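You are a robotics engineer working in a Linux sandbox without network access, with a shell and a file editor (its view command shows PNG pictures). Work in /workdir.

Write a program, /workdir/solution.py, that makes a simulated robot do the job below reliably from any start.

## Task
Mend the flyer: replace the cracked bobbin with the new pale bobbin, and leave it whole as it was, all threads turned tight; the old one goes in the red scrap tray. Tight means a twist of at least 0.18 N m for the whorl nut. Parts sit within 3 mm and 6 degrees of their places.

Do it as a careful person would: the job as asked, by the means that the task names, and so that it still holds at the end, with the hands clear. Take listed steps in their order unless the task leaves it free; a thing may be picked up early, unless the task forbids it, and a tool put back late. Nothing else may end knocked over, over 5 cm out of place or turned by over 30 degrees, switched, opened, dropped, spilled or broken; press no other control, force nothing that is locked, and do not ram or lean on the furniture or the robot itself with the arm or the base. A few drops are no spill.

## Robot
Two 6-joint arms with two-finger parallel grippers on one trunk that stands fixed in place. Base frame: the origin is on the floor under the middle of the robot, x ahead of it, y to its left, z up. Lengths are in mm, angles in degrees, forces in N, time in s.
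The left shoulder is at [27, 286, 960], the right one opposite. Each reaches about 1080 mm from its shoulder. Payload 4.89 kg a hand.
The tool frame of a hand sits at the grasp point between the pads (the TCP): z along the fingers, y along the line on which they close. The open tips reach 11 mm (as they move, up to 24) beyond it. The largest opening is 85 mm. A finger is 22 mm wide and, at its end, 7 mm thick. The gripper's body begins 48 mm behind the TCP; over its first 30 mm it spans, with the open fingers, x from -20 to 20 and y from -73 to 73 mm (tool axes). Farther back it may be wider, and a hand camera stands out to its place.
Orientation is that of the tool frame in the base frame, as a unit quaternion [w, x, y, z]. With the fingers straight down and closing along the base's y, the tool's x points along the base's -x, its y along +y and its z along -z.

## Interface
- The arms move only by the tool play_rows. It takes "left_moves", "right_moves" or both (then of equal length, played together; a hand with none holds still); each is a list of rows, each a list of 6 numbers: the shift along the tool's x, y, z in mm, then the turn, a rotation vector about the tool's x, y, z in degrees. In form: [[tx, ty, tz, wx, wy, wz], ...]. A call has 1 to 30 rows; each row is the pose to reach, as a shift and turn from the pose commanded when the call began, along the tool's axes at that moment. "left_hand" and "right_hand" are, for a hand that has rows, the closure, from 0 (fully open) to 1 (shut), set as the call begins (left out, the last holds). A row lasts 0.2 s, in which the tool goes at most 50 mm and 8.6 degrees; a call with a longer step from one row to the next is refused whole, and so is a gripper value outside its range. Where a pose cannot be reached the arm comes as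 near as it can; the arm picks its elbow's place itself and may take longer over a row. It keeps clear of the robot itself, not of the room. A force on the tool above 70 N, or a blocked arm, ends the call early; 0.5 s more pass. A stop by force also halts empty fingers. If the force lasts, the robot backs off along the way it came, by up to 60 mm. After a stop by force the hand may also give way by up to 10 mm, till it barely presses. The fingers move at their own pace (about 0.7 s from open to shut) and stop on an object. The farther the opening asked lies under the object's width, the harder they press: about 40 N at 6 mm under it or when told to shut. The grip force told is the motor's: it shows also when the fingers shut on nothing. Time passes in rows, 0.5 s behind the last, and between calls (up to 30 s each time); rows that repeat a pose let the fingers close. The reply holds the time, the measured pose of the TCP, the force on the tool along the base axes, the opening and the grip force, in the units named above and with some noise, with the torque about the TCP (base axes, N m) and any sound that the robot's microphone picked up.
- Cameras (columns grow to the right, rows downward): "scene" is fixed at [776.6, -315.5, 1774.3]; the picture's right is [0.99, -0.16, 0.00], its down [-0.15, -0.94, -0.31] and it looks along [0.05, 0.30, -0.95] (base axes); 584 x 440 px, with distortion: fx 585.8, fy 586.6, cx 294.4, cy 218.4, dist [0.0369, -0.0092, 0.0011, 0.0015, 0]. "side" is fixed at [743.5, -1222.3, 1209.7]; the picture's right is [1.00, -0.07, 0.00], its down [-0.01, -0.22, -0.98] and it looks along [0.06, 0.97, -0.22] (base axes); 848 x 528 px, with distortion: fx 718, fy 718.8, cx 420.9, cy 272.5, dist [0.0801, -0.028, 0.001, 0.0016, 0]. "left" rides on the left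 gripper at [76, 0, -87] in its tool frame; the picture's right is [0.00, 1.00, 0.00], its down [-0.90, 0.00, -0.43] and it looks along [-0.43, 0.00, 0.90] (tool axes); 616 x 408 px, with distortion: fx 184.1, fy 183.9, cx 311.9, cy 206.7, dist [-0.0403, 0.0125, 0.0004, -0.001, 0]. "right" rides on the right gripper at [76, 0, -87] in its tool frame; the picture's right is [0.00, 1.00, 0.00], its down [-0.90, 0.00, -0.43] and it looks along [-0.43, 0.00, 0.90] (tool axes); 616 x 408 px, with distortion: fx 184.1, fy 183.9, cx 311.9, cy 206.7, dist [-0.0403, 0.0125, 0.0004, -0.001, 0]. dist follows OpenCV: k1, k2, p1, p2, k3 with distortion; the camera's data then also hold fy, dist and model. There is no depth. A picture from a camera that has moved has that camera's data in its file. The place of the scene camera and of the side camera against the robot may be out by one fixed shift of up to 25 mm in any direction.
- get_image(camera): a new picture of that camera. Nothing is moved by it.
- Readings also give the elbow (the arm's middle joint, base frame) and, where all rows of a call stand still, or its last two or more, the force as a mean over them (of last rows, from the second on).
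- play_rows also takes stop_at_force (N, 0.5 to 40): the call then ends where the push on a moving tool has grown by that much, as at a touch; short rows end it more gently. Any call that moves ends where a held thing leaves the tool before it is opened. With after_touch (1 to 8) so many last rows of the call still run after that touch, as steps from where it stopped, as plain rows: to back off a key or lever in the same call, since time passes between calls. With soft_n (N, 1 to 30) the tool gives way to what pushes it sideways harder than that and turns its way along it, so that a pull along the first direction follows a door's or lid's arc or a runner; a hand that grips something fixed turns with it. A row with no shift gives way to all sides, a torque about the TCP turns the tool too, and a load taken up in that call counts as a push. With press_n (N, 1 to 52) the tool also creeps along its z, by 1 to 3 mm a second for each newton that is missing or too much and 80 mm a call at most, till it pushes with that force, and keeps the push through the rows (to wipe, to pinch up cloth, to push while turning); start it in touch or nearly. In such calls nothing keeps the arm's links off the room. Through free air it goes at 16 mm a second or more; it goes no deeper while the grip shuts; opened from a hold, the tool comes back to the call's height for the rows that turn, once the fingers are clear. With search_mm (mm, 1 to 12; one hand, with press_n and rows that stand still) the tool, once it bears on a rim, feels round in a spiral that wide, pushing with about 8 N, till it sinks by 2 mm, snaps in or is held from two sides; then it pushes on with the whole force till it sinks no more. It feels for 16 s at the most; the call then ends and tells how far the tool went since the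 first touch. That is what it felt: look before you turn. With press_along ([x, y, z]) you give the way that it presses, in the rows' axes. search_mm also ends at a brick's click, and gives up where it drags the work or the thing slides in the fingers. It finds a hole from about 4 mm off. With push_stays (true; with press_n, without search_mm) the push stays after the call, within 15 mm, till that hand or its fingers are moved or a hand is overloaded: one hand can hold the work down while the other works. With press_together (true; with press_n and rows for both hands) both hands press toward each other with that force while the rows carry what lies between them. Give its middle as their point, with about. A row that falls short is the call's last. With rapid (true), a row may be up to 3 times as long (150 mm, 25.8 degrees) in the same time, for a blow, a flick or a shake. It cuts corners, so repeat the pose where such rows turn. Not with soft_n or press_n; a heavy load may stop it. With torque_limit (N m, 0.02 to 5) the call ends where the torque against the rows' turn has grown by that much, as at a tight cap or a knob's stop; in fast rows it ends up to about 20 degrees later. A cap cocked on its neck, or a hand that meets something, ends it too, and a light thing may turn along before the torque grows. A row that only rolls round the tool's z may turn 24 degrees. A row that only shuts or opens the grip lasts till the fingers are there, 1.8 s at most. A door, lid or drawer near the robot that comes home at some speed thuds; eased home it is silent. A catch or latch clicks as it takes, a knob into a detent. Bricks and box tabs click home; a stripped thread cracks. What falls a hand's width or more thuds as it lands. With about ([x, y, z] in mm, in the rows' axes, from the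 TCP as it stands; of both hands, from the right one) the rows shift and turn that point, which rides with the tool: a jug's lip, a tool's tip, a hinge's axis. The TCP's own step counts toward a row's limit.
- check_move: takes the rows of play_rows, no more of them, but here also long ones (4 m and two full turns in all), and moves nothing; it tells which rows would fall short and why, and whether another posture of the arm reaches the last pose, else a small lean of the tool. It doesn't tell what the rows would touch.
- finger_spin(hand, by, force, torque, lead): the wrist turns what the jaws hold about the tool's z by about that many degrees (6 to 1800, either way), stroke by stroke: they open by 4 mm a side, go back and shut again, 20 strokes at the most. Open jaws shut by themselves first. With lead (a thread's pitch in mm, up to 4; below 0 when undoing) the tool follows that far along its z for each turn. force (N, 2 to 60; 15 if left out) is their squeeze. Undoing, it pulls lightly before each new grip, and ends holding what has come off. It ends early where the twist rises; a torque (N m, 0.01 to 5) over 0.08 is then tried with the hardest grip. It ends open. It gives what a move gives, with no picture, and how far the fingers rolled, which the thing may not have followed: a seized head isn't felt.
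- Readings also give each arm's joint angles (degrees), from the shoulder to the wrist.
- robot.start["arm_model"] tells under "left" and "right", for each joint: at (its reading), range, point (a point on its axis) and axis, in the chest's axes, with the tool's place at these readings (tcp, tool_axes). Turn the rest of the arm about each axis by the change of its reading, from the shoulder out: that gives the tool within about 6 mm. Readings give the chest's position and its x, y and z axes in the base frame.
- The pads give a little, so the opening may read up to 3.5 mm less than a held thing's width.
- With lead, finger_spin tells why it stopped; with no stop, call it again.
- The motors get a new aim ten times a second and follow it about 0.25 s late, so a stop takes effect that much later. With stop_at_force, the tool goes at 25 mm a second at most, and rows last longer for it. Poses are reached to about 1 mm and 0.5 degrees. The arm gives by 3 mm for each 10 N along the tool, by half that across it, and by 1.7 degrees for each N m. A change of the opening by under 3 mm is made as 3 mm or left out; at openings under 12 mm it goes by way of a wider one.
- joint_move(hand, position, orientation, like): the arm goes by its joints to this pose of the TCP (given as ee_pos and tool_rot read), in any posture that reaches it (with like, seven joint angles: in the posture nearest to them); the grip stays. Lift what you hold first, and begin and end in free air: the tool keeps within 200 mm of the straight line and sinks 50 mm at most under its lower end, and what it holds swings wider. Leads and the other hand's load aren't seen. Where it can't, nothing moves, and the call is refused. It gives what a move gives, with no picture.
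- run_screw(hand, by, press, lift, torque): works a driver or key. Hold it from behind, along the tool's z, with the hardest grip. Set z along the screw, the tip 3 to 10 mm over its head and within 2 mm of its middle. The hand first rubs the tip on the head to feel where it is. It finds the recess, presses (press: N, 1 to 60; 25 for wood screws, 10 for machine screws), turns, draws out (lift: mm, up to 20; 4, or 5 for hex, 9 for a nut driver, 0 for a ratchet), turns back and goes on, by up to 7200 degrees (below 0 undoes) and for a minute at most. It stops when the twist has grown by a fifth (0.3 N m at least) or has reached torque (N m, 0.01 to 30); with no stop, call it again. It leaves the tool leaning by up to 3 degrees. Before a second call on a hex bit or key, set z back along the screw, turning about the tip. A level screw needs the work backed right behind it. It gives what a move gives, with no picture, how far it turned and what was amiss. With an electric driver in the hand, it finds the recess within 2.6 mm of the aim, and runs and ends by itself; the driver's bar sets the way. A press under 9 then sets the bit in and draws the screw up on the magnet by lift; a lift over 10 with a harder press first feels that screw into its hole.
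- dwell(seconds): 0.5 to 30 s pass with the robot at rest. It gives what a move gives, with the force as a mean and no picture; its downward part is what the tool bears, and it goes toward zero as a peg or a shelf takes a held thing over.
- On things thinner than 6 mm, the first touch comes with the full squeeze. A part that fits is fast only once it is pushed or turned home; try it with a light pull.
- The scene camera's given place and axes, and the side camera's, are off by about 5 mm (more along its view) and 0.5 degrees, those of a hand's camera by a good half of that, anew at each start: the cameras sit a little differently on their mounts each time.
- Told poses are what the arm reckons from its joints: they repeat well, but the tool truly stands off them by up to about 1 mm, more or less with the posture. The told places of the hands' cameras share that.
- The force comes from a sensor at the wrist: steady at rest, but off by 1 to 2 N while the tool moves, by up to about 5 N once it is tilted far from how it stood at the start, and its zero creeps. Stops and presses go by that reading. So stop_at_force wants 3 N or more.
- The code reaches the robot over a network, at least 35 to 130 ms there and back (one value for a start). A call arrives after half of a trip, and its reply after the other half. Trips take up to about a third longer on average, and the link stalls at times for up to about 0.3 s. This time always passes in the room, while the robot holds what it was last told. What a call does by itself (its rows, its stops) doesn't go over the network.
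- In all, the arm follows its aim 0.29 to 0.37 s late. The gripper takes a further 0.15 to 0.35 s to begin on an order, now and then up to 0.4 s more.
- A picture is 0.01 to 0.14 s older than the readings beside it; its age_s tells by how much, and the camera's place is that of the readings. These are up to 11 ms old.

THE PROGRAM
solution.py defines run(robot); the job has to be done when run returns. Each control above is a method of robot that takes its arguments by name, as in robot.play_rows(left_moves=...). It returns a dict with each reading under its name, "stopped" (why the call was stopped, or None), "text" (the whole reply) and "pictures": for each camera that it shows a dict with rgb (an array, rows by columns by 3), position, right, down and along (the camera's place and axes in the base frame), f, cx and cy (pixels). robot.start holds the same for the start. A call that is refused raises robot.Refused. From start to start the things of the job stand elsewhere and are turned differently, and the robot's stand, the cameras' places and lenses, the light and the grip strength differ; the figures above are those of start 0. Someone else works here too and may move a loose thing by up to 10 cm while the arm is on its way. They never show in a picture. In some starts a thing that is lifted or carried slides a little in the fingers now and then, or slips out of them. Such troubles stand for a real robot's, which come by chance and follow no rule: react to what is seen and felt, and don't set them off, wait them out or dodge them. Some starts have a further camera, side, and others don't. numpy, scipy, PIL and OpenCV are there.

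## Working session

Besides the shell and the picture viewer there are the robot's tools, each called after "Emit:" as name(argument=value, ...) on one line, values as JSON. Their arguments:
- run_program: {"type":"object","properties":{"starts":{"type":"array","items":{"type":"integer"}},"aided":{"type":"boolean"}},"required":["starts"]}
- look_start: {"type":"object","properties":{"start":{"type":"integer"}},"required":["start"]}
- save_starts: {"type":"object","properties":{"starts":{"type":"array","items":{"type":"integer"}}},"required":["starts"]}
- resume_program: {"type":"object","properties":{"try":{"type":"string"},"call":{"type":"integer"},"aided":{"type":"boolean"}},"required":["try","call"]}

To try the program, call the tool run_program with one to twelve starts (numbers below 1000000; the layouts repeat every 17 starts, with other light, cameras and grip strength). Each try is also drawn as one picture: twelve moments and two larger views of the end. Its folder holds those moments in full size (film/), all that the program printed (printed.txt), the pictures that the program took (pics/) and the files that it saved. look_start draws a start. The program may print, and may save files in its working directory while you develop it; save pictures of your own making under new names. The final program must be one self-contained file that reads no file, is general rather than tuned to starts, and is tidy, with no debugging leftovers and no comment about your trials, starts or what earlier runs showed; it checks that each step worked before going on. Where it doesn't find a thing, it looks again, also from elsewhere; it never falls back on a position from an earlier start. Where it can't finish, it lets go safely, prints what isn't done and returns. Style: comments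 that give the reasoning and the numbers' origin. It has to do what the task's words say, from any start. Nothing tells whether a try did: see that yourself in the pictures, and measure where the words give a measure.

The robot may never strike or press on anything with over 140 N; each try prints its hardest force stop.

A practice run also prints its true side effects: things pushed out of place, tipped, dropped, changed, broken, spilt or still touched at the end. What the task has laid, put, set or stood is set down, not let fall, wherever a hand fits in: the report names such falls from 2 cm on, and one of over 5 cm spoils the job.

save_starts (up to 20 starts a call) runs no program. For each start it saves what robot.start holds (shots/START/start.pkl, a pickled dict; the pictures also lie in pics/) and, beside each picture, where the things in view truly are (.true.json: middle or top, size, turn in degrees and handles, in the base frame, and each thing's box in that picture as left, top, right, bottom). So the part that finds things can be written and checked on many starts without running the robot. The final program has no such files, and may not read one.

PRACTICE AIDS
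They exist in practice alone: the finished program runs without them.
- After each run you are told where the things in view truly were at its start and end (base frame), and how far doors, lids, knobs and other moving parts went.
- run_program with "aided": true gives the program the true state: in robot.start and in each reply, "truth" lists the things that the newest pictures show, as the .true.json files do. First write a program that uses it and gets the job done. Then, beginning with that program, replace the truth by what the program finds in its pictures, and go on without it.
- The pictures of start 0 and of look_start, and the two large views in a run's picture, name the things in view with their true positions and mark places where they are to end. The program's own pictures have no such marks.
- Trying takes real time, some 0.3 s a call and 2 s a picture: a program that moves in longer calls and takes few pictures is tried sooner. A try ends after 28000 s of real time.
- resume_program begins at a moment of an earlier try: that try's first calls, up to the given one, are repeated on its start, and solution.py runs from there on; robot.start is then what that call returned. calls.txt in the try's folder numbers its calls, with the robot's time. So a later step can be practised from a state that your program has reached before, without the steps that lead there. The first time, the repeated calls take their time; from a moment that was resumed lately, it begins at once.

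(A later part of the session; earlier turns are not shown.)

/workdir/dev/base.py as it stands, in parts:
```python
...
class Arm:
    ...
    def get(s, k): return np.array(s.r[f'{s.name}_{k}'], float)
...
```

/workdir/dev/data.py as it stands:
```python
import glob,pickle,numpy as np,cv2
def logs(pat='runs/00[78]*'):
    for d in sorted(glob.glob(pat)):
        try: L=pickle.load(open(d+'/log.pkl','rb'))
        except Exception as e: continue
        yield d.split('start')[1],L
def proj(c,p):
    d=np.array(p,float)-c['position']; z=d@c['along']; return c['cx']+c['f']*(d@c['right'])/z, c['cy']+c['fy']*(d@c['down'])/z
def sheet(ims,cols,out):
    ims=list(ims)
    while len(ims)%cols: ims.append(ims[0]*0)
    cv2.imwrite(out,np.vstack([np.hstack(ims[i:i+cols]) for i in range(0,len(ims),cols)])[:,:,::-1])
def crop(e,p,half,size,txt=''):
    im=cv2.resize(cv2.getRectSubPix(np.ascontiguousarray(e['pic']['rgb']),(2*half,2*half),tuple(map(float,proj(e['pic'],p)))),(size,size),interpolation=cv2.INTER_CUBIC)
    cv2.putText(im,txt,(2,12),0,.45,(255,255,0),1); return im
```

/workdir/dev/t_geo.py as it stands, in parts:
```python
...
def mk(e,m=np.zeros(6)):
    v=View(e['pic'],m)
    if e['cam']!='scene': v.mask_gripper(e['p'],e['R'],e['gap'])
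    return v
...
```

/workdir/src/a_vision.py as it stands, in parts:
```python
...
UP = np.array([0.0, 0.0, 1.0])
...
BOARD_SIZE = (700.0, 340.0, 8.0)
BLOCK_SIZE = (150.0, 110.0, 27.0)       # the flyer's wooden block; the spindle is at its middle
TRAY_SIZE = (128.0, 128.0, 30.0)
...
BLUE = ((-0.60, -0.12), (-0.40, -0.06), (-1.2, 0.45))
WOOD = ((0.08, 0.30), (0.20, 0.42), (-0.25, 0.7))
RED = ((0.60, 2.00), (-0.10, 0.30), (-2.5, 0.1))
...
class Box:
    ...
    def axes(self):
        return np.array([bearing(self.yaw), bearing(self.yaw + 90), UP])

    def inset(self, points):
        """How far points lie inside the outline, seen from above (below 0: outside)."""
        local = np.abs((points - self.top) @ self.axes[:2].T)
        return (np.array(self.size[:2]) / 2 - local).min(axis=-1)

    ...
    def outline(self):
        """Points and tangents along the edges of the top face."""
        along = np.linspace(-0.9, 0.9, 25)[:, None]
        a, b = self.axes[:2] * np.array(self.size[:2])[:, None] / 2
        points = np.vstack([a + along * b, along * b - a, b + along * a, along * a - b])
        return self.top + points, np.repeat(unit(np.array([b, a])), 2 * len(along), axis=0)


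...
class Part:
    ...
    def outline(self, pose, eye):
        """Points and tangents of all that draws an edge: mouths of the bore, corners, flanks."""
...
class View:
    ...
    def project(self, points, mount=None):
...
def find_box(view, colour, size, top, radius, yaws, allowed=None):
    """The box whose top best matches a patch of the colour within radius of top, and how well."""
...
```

View /workdir/start0/pics/000_scene.png

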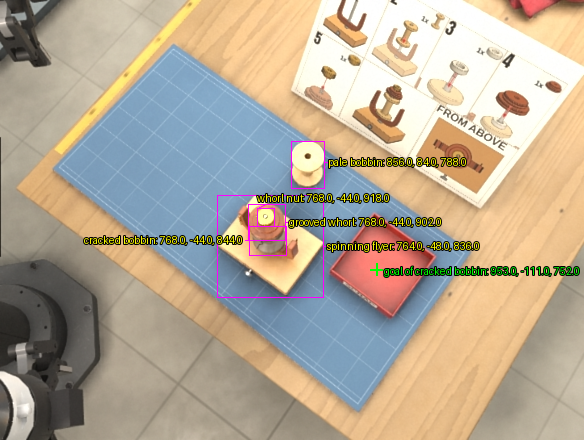

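```bash
cd /workdir && ls shots/0 shots/0/pics && cat shots/0/pics/*scene.true.json && python3 -c "
import sys; sys.path[:0]=['dev']
from data import *
ims=[];ims2=[]
for s,L in logs():
    for e in L:
        if e['tag']=='survey':
            im=cv2.resize(e['pic']['rgb'],(468,352)); cv2.putText(im,s,(4,16),0,.6,(255,255,0),2); ims.append(im)
        if e['tag']=='overview':
            im=cv2.resize(e['pic']['rgb'],(492,326)); cv2.putText(im,s,(4,16),0,.6,(255,255,0),2); ims2.append(im)
sheet(ims,4,'/tmp/m0.png');sheet(ims2,4,'/tmp/m1.png')
"
```

```text
shots/0:
pics
start.pkl

shots/0/pics:
000_left.json
000_left.png
000_left.true.json
000_right.json
000_right.png
000_right.true.json
000_scene.json
000_scene.png
000_scene.true.json
000_side.json
000_side.png
000_side.true.json
{"time_s": 0.0, "things": [{"name": "spinning flyer", "centre": [764.0, -48.0, 836.0], "size": [150.0, 123.0, 177.0], "yaw": -45.0, "tilt": 0, "foot_top_z": [748.0, 925.0], "box": [217, 195, 323, 297]}, {"name": "pale bobbin", "centre": [856.0, 84.0, 788.0], "size": [56.0, 53.0, 80.0], "yaw": 9.0, "tilt": 0, "foot_top_z": [748.0, 828.0], "box": [291, 141, 324, 188]}, {"name": "nylon spacer", "centre": [768.0, -44.0, 888.0], "size": [26.0, 25.0, 8.0], "yaw": -45.0, "tilt": 0, "foot_top_z": [884.0, 892.0]}, {"name": "grooved whorl", "centre": [768.0, -44.0, 902.0], "size": [56.0, 53.0, 18.0], "yaw": -45.0, "tilt": 0, "foot_top_z": [893.0, 911.0], "box": [248, 204, 285, 240]}, {"name": "whorl nut", "centre": [768.0, -44.0, 918.0], "size": [27.0, 25.0, 14.0], "yaw": -45.0, "tilt": 0, "foot_top_z": [911.0, 925.0], "box": [257, 208, 274, 226]}, {"name": "cracked bobbin", "centre": [768.0, -44.0, 844.0], "size": [56.0, 53.0, 80.0], "yaw": -45.0, "tilt": 0, "foot_top_z": [804.0, 884.0], "box": [249,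 226, 286, 255]}, {"name": "red scrap tray", "top": [953.0, -111.0, 752.0], "size": [120.0, 120.0], "yaw": -137.0}]}
```

View /tmp/m0.png

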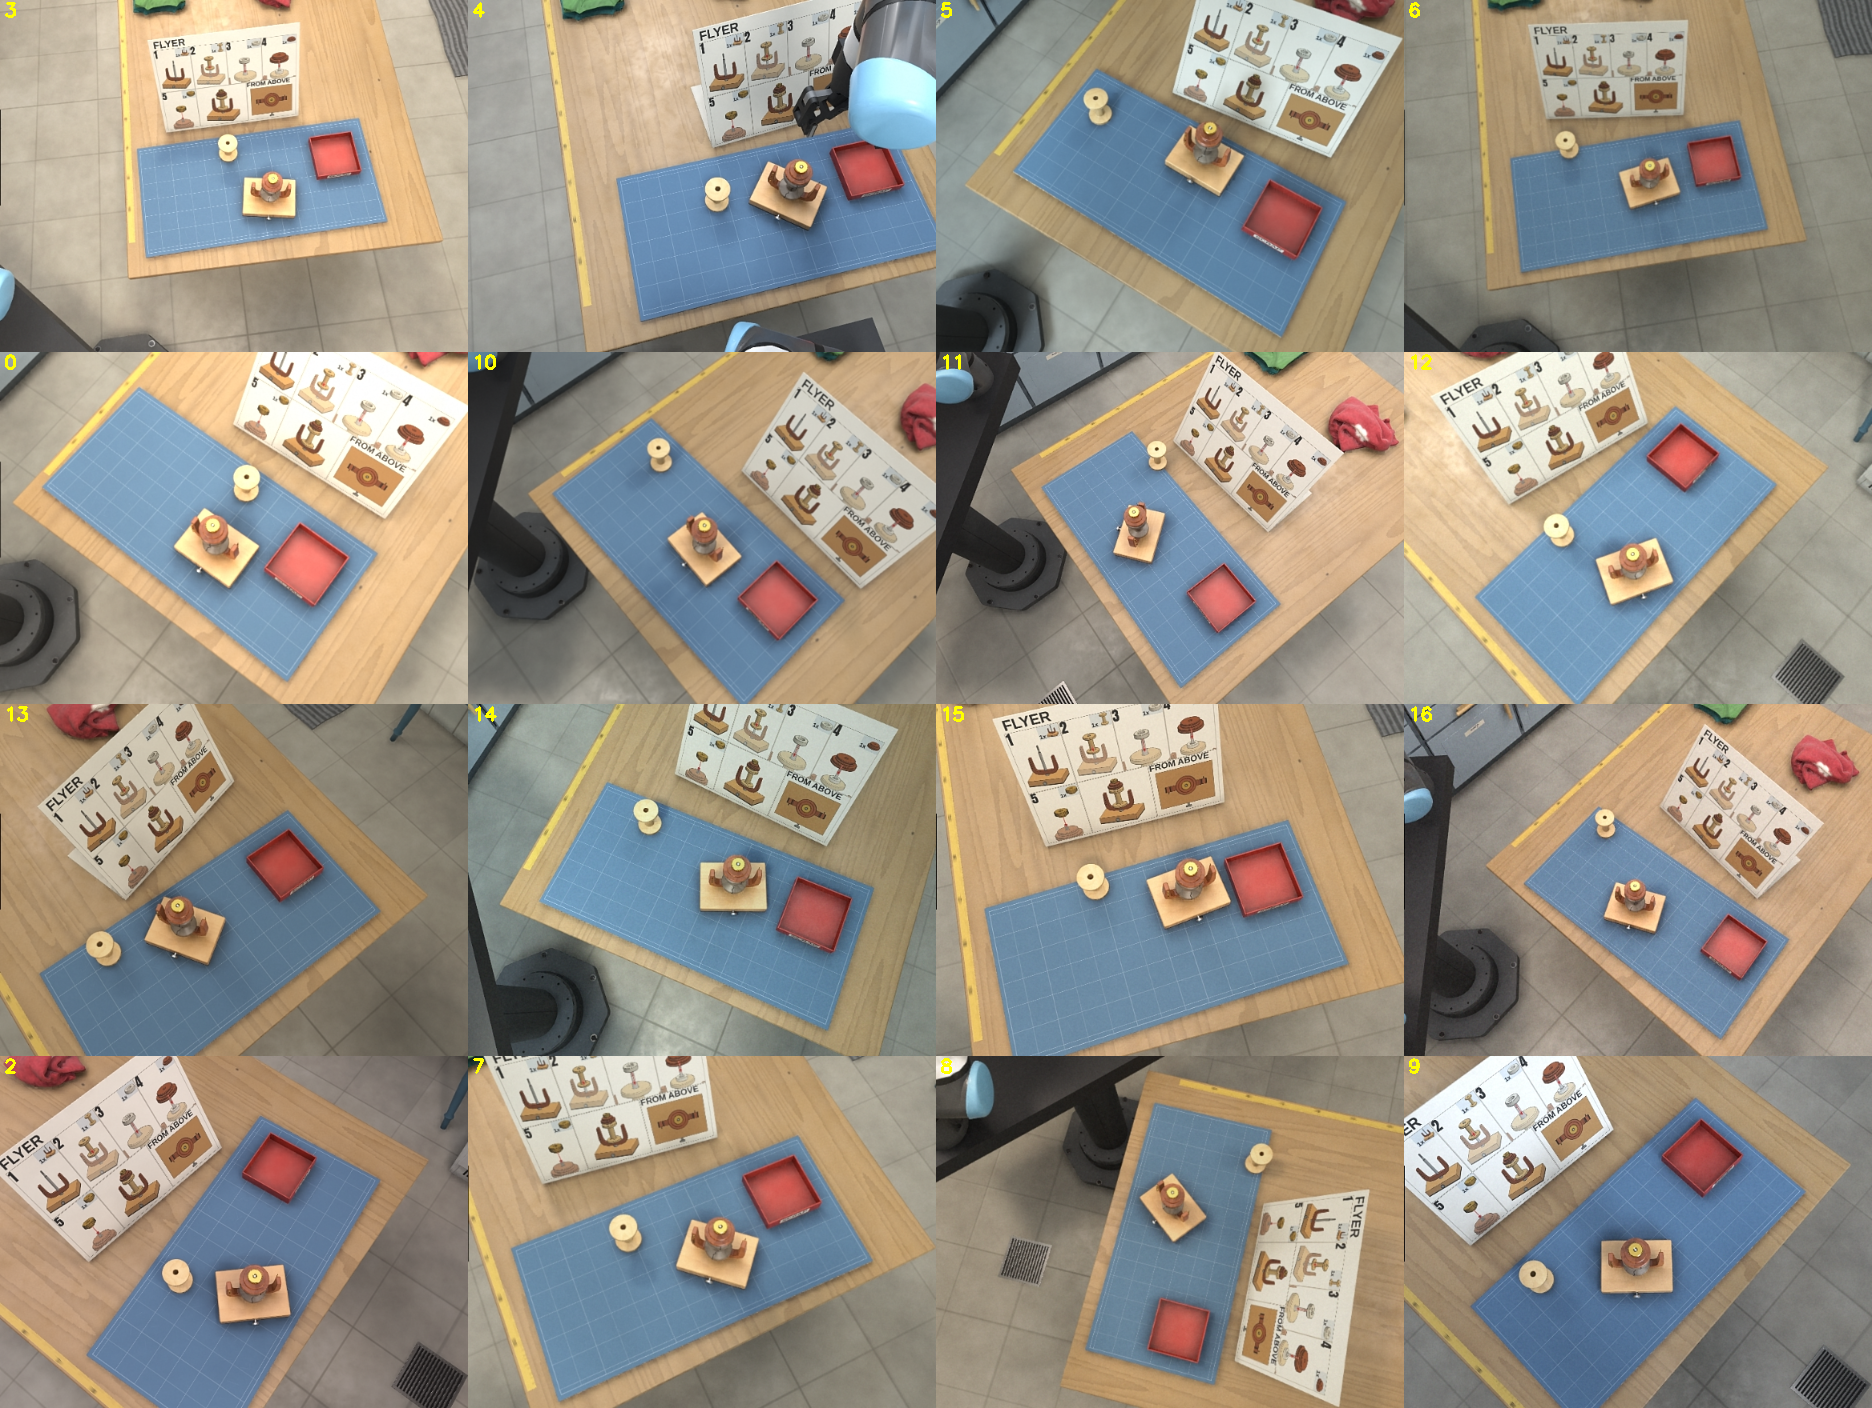

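View /tmp/m1.png

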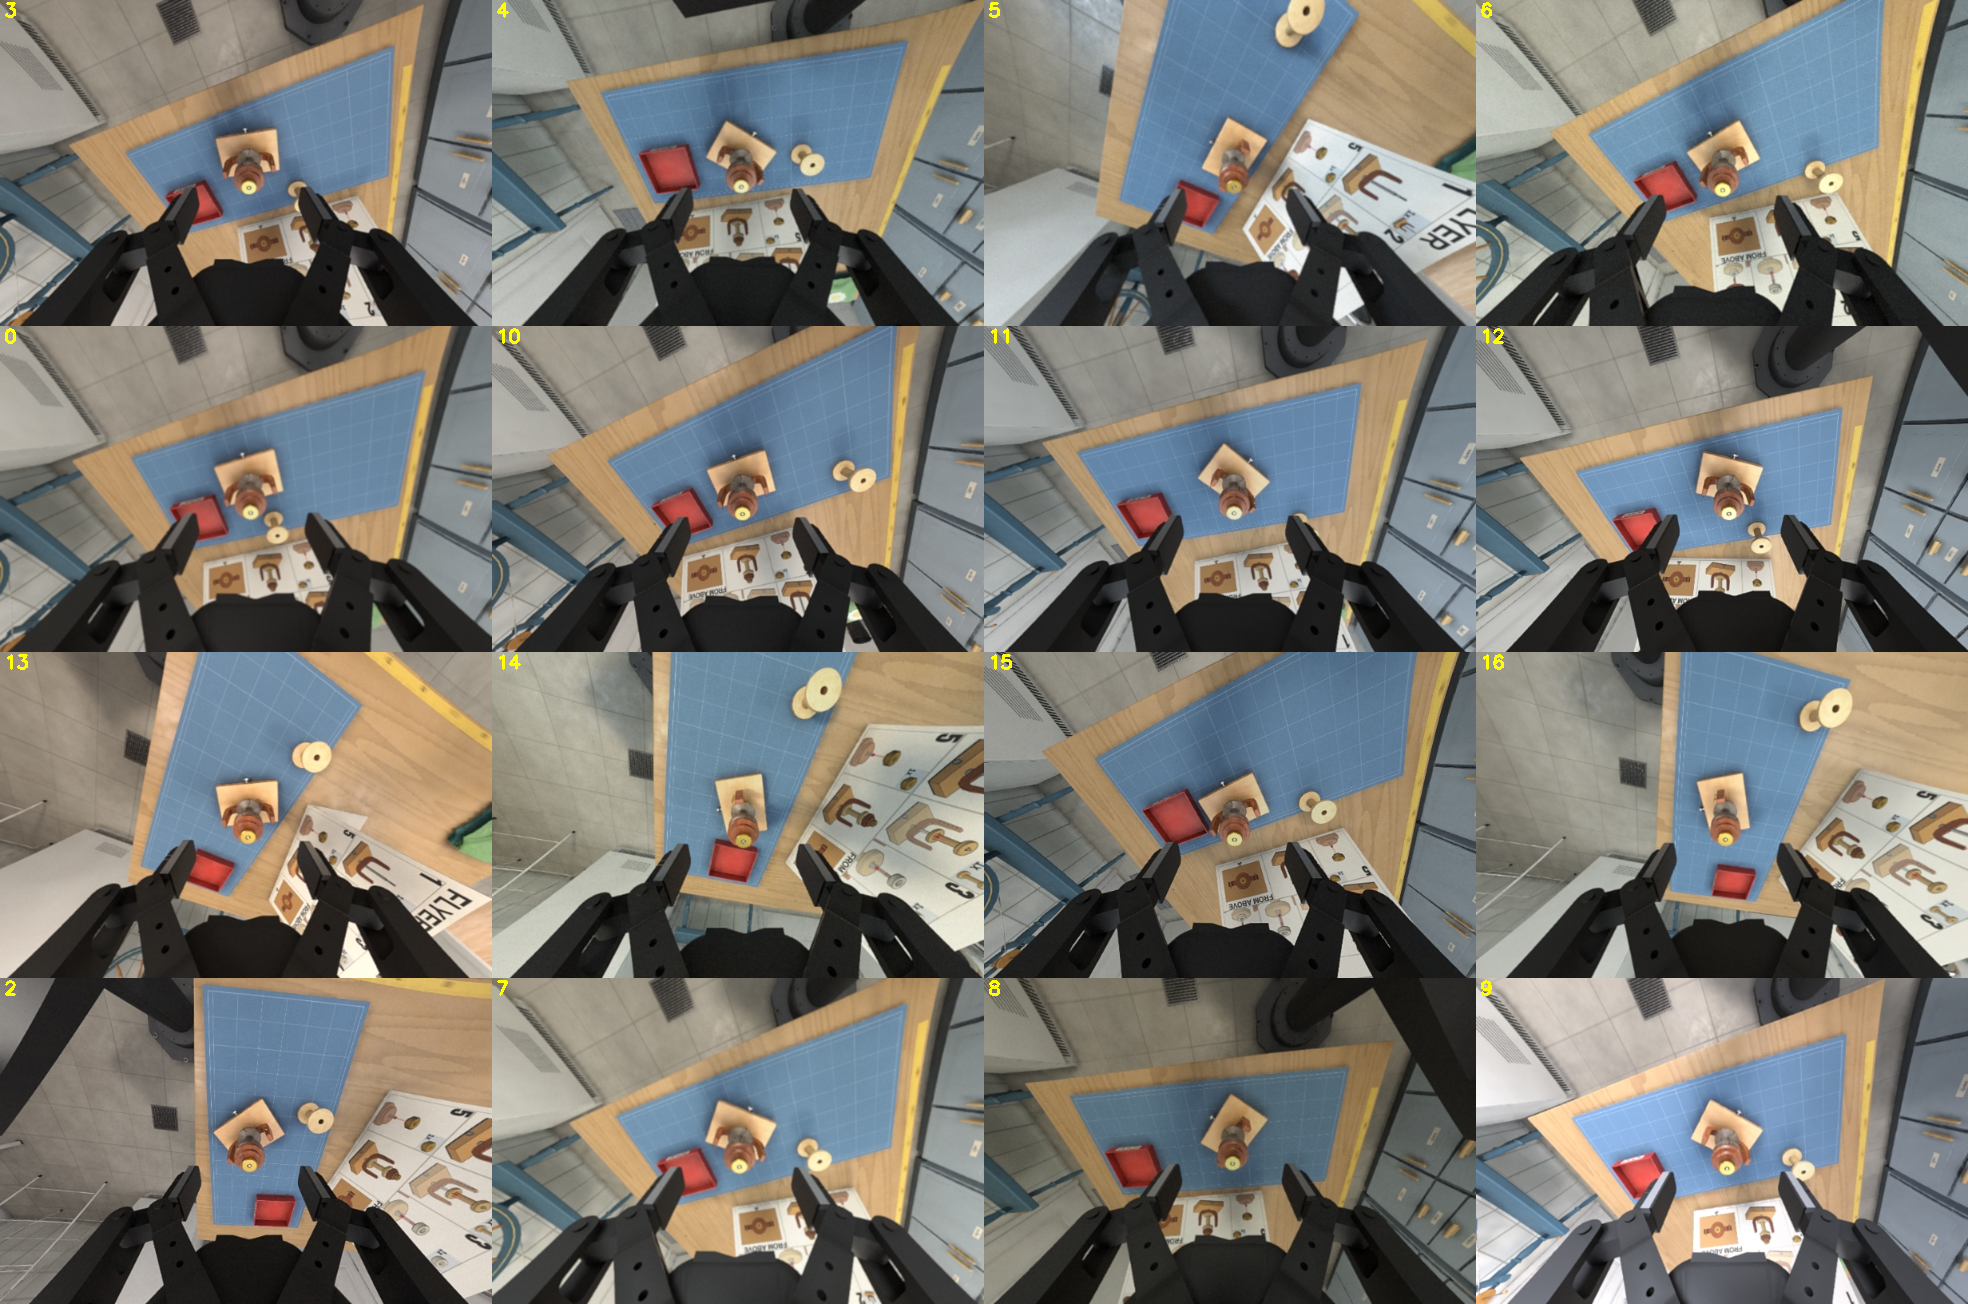

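```bash
cd /workdir && sed -i 's/BLOCK_SIZE = (150.0, 110.0, 27.0)/BLOCK_SIZE = (150.0, 110.0, 28.0)/' src/a_vision.py && cat > dev/t_box.py <<'EOF'
import sys,time; sys.path[:0]=['dev','src']
from t_geo import *
M=pickle.load(open('/tmp/M.pkl','rb'))
ims=[]
for s,L in logs():
  for e in L:
    if e['tag'] not in('survey','overview'): continue
    v=mk(e); T=e['truth']; t=time.time()
    if e['tag']=='survey':
        mid=v.eye+v.axes[2]*(748-v.eye[2])/v.axes[2][2]
        mb,board=find_box(v,BLUE,BOARD_SIZE,mid,400,range(0,180,2))
    else:
        mb,board=find_box(v,BLUE,BOARD_SIZE,board.top,100,board.yaw+np.arange(-6,7))
    t1=time.time()-t
    on=lambda P: board.inset(P)>20
    mf,blk=find_box(v,WOOD,BLOCK_SIZE,board.top+28*UP,380,range(0,180,4),on)
    mt,tray=find_box(v,RED,TRAY_SIZE,board.top+30*UP,380,range(0,90,4),on)
    print(s,e['tag'],'board %.2f'%mb,board.top[:2],board.yaw,'| block %.2f'%mf,(blk.top-T['whorl nut']['centre'])[:2],(blk.yaw-T['spinning flyer']['yaw']+90)%180-90,'| tray %.2f'%mt,(tray.top-T['red scrap tray']['top'])[:2],(tray.yaw-T['red scrap tray']['yaw']+45)%90-45,'t %.1f %.1f'%(t1,time.time()-t), 'insets',board.inset(np.array([T[n].get('centre',T[n].get('top')) for n in('whorl nut','red scrap tray','pale bobbin')])))
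    im=e['pic']['rgb'].copy()
    for b in(board,blk,tray):
        for q in v.project(b.outline()[0]): cv2.circle(im,tuple(map(int,q.round())),1,(0,255,0),-1)
    ims.append(cv2.resize(im,(600,420)))
sheet(ims[:12],4,'/tmp/m0.png')
EOF
ls /tmp/M.pkl || python3 dev/t_geo.py; python3 dev/t_box.py
```

```text
/tmp/M.pkl
3 survey board 0.72 [798.79  -8.23] 138 | block 0.37 [-10.21  -0.23] -1.0 | tray 0.81 [ 0.79 -4.23] 1.0 t 1.5 1.9 insets [119.03 111.03  56.06]
3 overview board 0.59 [801.79  -8.23] 137 | block 0.65 [-1.21 -3.23] -1.0 | tray 0.54 [-14.21   4.77] 1.0 t 0.2 0.6 insets [117.33 114.09  59.41]
4 survey board 0.59 [ 443.52 -447.68] 90 | block 0.70 [  6.52 -11.68] 2.0 | tray 0.62 [ 5.52 -6.68] 0.0 t 1.5 1.9 insets [149.52 113.68 119.52]
4 overview board 0.56 [ 440.52 -450.68] 90 | block 0.61 [0.52 3.32] 2.0 | tray 0.76 [-3.48  8.32] 0.0 t 0.2 0.6 insets [146.52 116.68 116.52]
5 survey board 0.65 [760.74 137.68] 134 | block 0.61 [-2.26  2.68] 3.0 | tray 0.81 [5.74 3.68] 0.0 t 1.5 1.9 insets [ 93.29  97.63 102.18]
5 overview board 0.45 [760.74 128.68] 134 | block 0.70 [-2.26  2.68] -1.0 | tray 0.50 [-12.26  12.68] 0.0 t 0.2 0.6 insets [ 87.03 104.11  95.71]
6 survey board 0.75 [794.87 -90.26] 136 | block 0.74 [11.87 -4.26] 0.0 | tray 0.83 [16.87 -1.26] 2.0 t 1.5 1.9 insets [163.19 122.34  14.45]
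6 overview board 0.66 [779.87 -90.26] 136 | block 0.67 [ 2.87 -4.26] 0.0 | tray 0.57 [-4.13  1.74] 2.0 t 0.2 0.6 insets [152.77 111.55   4.03]
0 survey board 0.65 [760.47  46.51] 134 | block 0.39 [-1.53 18.51] 1.0 | tray 0.69 [14.47 10.51] 1.0 t 1.6 2.0 insets [112.54 102.96  75.24]
0 overview board 0.76 [748.47  31.51] 133 | block 0.66 [-4.53 -2.49] 1.0 | tray 0.61 [-9.53  4.51] 1.0 t 0.2 0.6 insets [132.78 106.29  55.56]
10 survey board 0.78 [ 679.36 -106.  ] 138 | block 0.72 [-6.64 -1.  ] -1.0 | tray 0.86 [-3.64 -0.  ] 1.0 t 1.5 1.9 insets [156.11 102.69  66.3 ]
10 overview board 0.73 [ 685.36 -106.  ] 137 | block 0.68 [-0.64 -1.  ] -1.0 | tray 0.60 [-9.64  6.  ] 1.0 t 0.2 0.6 insets [159.49 107.98  74.14]
11 survey board 0.72 [732.65 -22.39] 134 | block 0.77 [1.65 8.61] 1.0 | tray 0.64 [1.65 9.61] -1.0 t 1.5 2.0 insets [143.11 105.41  15.93]
11 overview board 0.66 [726.65 -31.39] 135 | block 0.64 [-4.35 -0.39] 1.0 | tray 0.40 [-10.35  -2.39] -1.0 t 0.2 0.6 insets [154.26 106.79   1.9 ]
12 survey board 0.67 [705.2  -53.21] 136 | block 0.77 [ 1.2  -1.21] -1.0 | tray 0.74 [5.2  2.79] 2.0 t 1.5 1.9 insets [105.36 115.38  46.31]
12 overview board 0.64 [696.2  -47.21] 136 | block 0.65 [-4.8   1.79] -1.0 | tray 0.31 [-12.8    2.79] 2.0 t 0.2 0.6 insets [107.29 104.73  44.38]
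13 survey board 0.63 [760.21 101.37] 134 | block 0.67 [9.21 3.37] -1.0 | tray 0.75 [13.21  0.37] 1.0 t 1.5 1.9 insets [122.48 120.01  57.47]
13 overview board 0.54 [745.21 104.37] 133 | block 0.67 [-2.79  0.37] -1.0 | tray 0.45 [-19.79  12.37] 1.0 t 0.2 0.6 insets [114.42 108.3   52.31]
14 survey board 0.63 [681.3   22.66] 134 | block 0.71 [7.3  3.66] -1.0 | tray 0.82 [11.3   1.66] 0.0 t 1.5 1.9 insets [145.2  117.76  75.27]
14 overview board 0.50 [672.3   19.66] 134 | block 0.72 [1.3  3.66] -1.0 | tray 0.76 [5.3  1.66] 0.0 t 0.2 0.6 insets [136.64 113.66  66.72]
15 survey board 0.74 [707.01 -70.88] 138 | block 0.71 [ 7.01 -3.88] -2.0 | tray 0.83 [ 8.01 -0.88] 0.0 t 1.5 1.9 insets [105.79 118.18  32.99]
15 overview board 0.62 [692.01 -67.88] 138 | block 0.66 [-1.99 -0.88] 2.0 | tray 0.75 [-3.99  2.12] 0.0 t 0.2 0.6 insets [ 97.98 105.03  25.18]
16 survey board 0.68 [767.69   2.09] 138 | block 0.70 [-6.31 -3.91] 1.0 | tray 0.56 [ 1.69 -1.91] 1.0 t 1.5 1.9 insets [143.   103.47  46.83]
16 overview board 0.50 [773.69  -0.91] 137 | block 0.69 [-3.31  2.09] 1.0 | tray 0.67 [-19.31  13.09] 1.0 t 0.2 0.6 insets [140.48 110.83  53.4 ]
2 survey board 0.65 [652.23  34.26] 138 | block 0.80 [-6.77 -5.74] 0.0 | tray 0.72 [-2.77 -6.74] -1.0 t 1.4 1.8 insets [120.14 107.78  70.1 ]
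2 overview board 0.51 [661.23  40.26] 139 | block 0.64 [-3.77  0.26] 0.0 | tray 0.65 [-23.77  17.26] -1.0 t 0.2 0.6 insets [110.67 113.44  78.53]
7 survey board 0.80 [667.65 -82.94] 134 | block 0.72 [ 7.65 13.06] 0.0 | tray 0.76 [13.65 14.06] 1.0 t 1.5 1.9 insets [122.3  108.32 104.51]
7 overview board 0.77 [ 652.65 -100.94] 133 | block 0.67 [-4.35 -4.94] 0.0 | tray 0.59 [-7.35 -0.94] 1.0 t 0.2 0.6 insets [146.45 111.76  83.18]
8 survey board 0.70 [645.25 -12.28] 134 | block 0.79 [0.25 6.72] -2.0 | tray 0.89 [4.25 4.72] -1.0 t 1.5 1.9 insets [121.62 106.49  31.29]
8 overview board 0.56 [645.25 -21.28] 135 | block 0.65 [-2.75 -2.28] 2.0 | tray 0.48 [-7.75  1.72] -1.0 t 0.2 0.6 insets [129.01 112.08  20.78]
9 survey board 0.70 [ 747.17 -108.03] 134 | block 0.78 [ 0.17 -2.03] 0.0 | tray 0.74 [ 4.17 -1.03] 2.0 t 1.5 1.9 insets [149.27 112.58  59.17]
9 overview board 0.71 [747.17 -99.03] 133 | block 0.64 [0.17 3.97] 0.0 | tray 0.32 [1.17 4.97] 2.0 t 0.2 0.6 insets [142.3  106.81  68.96]
```

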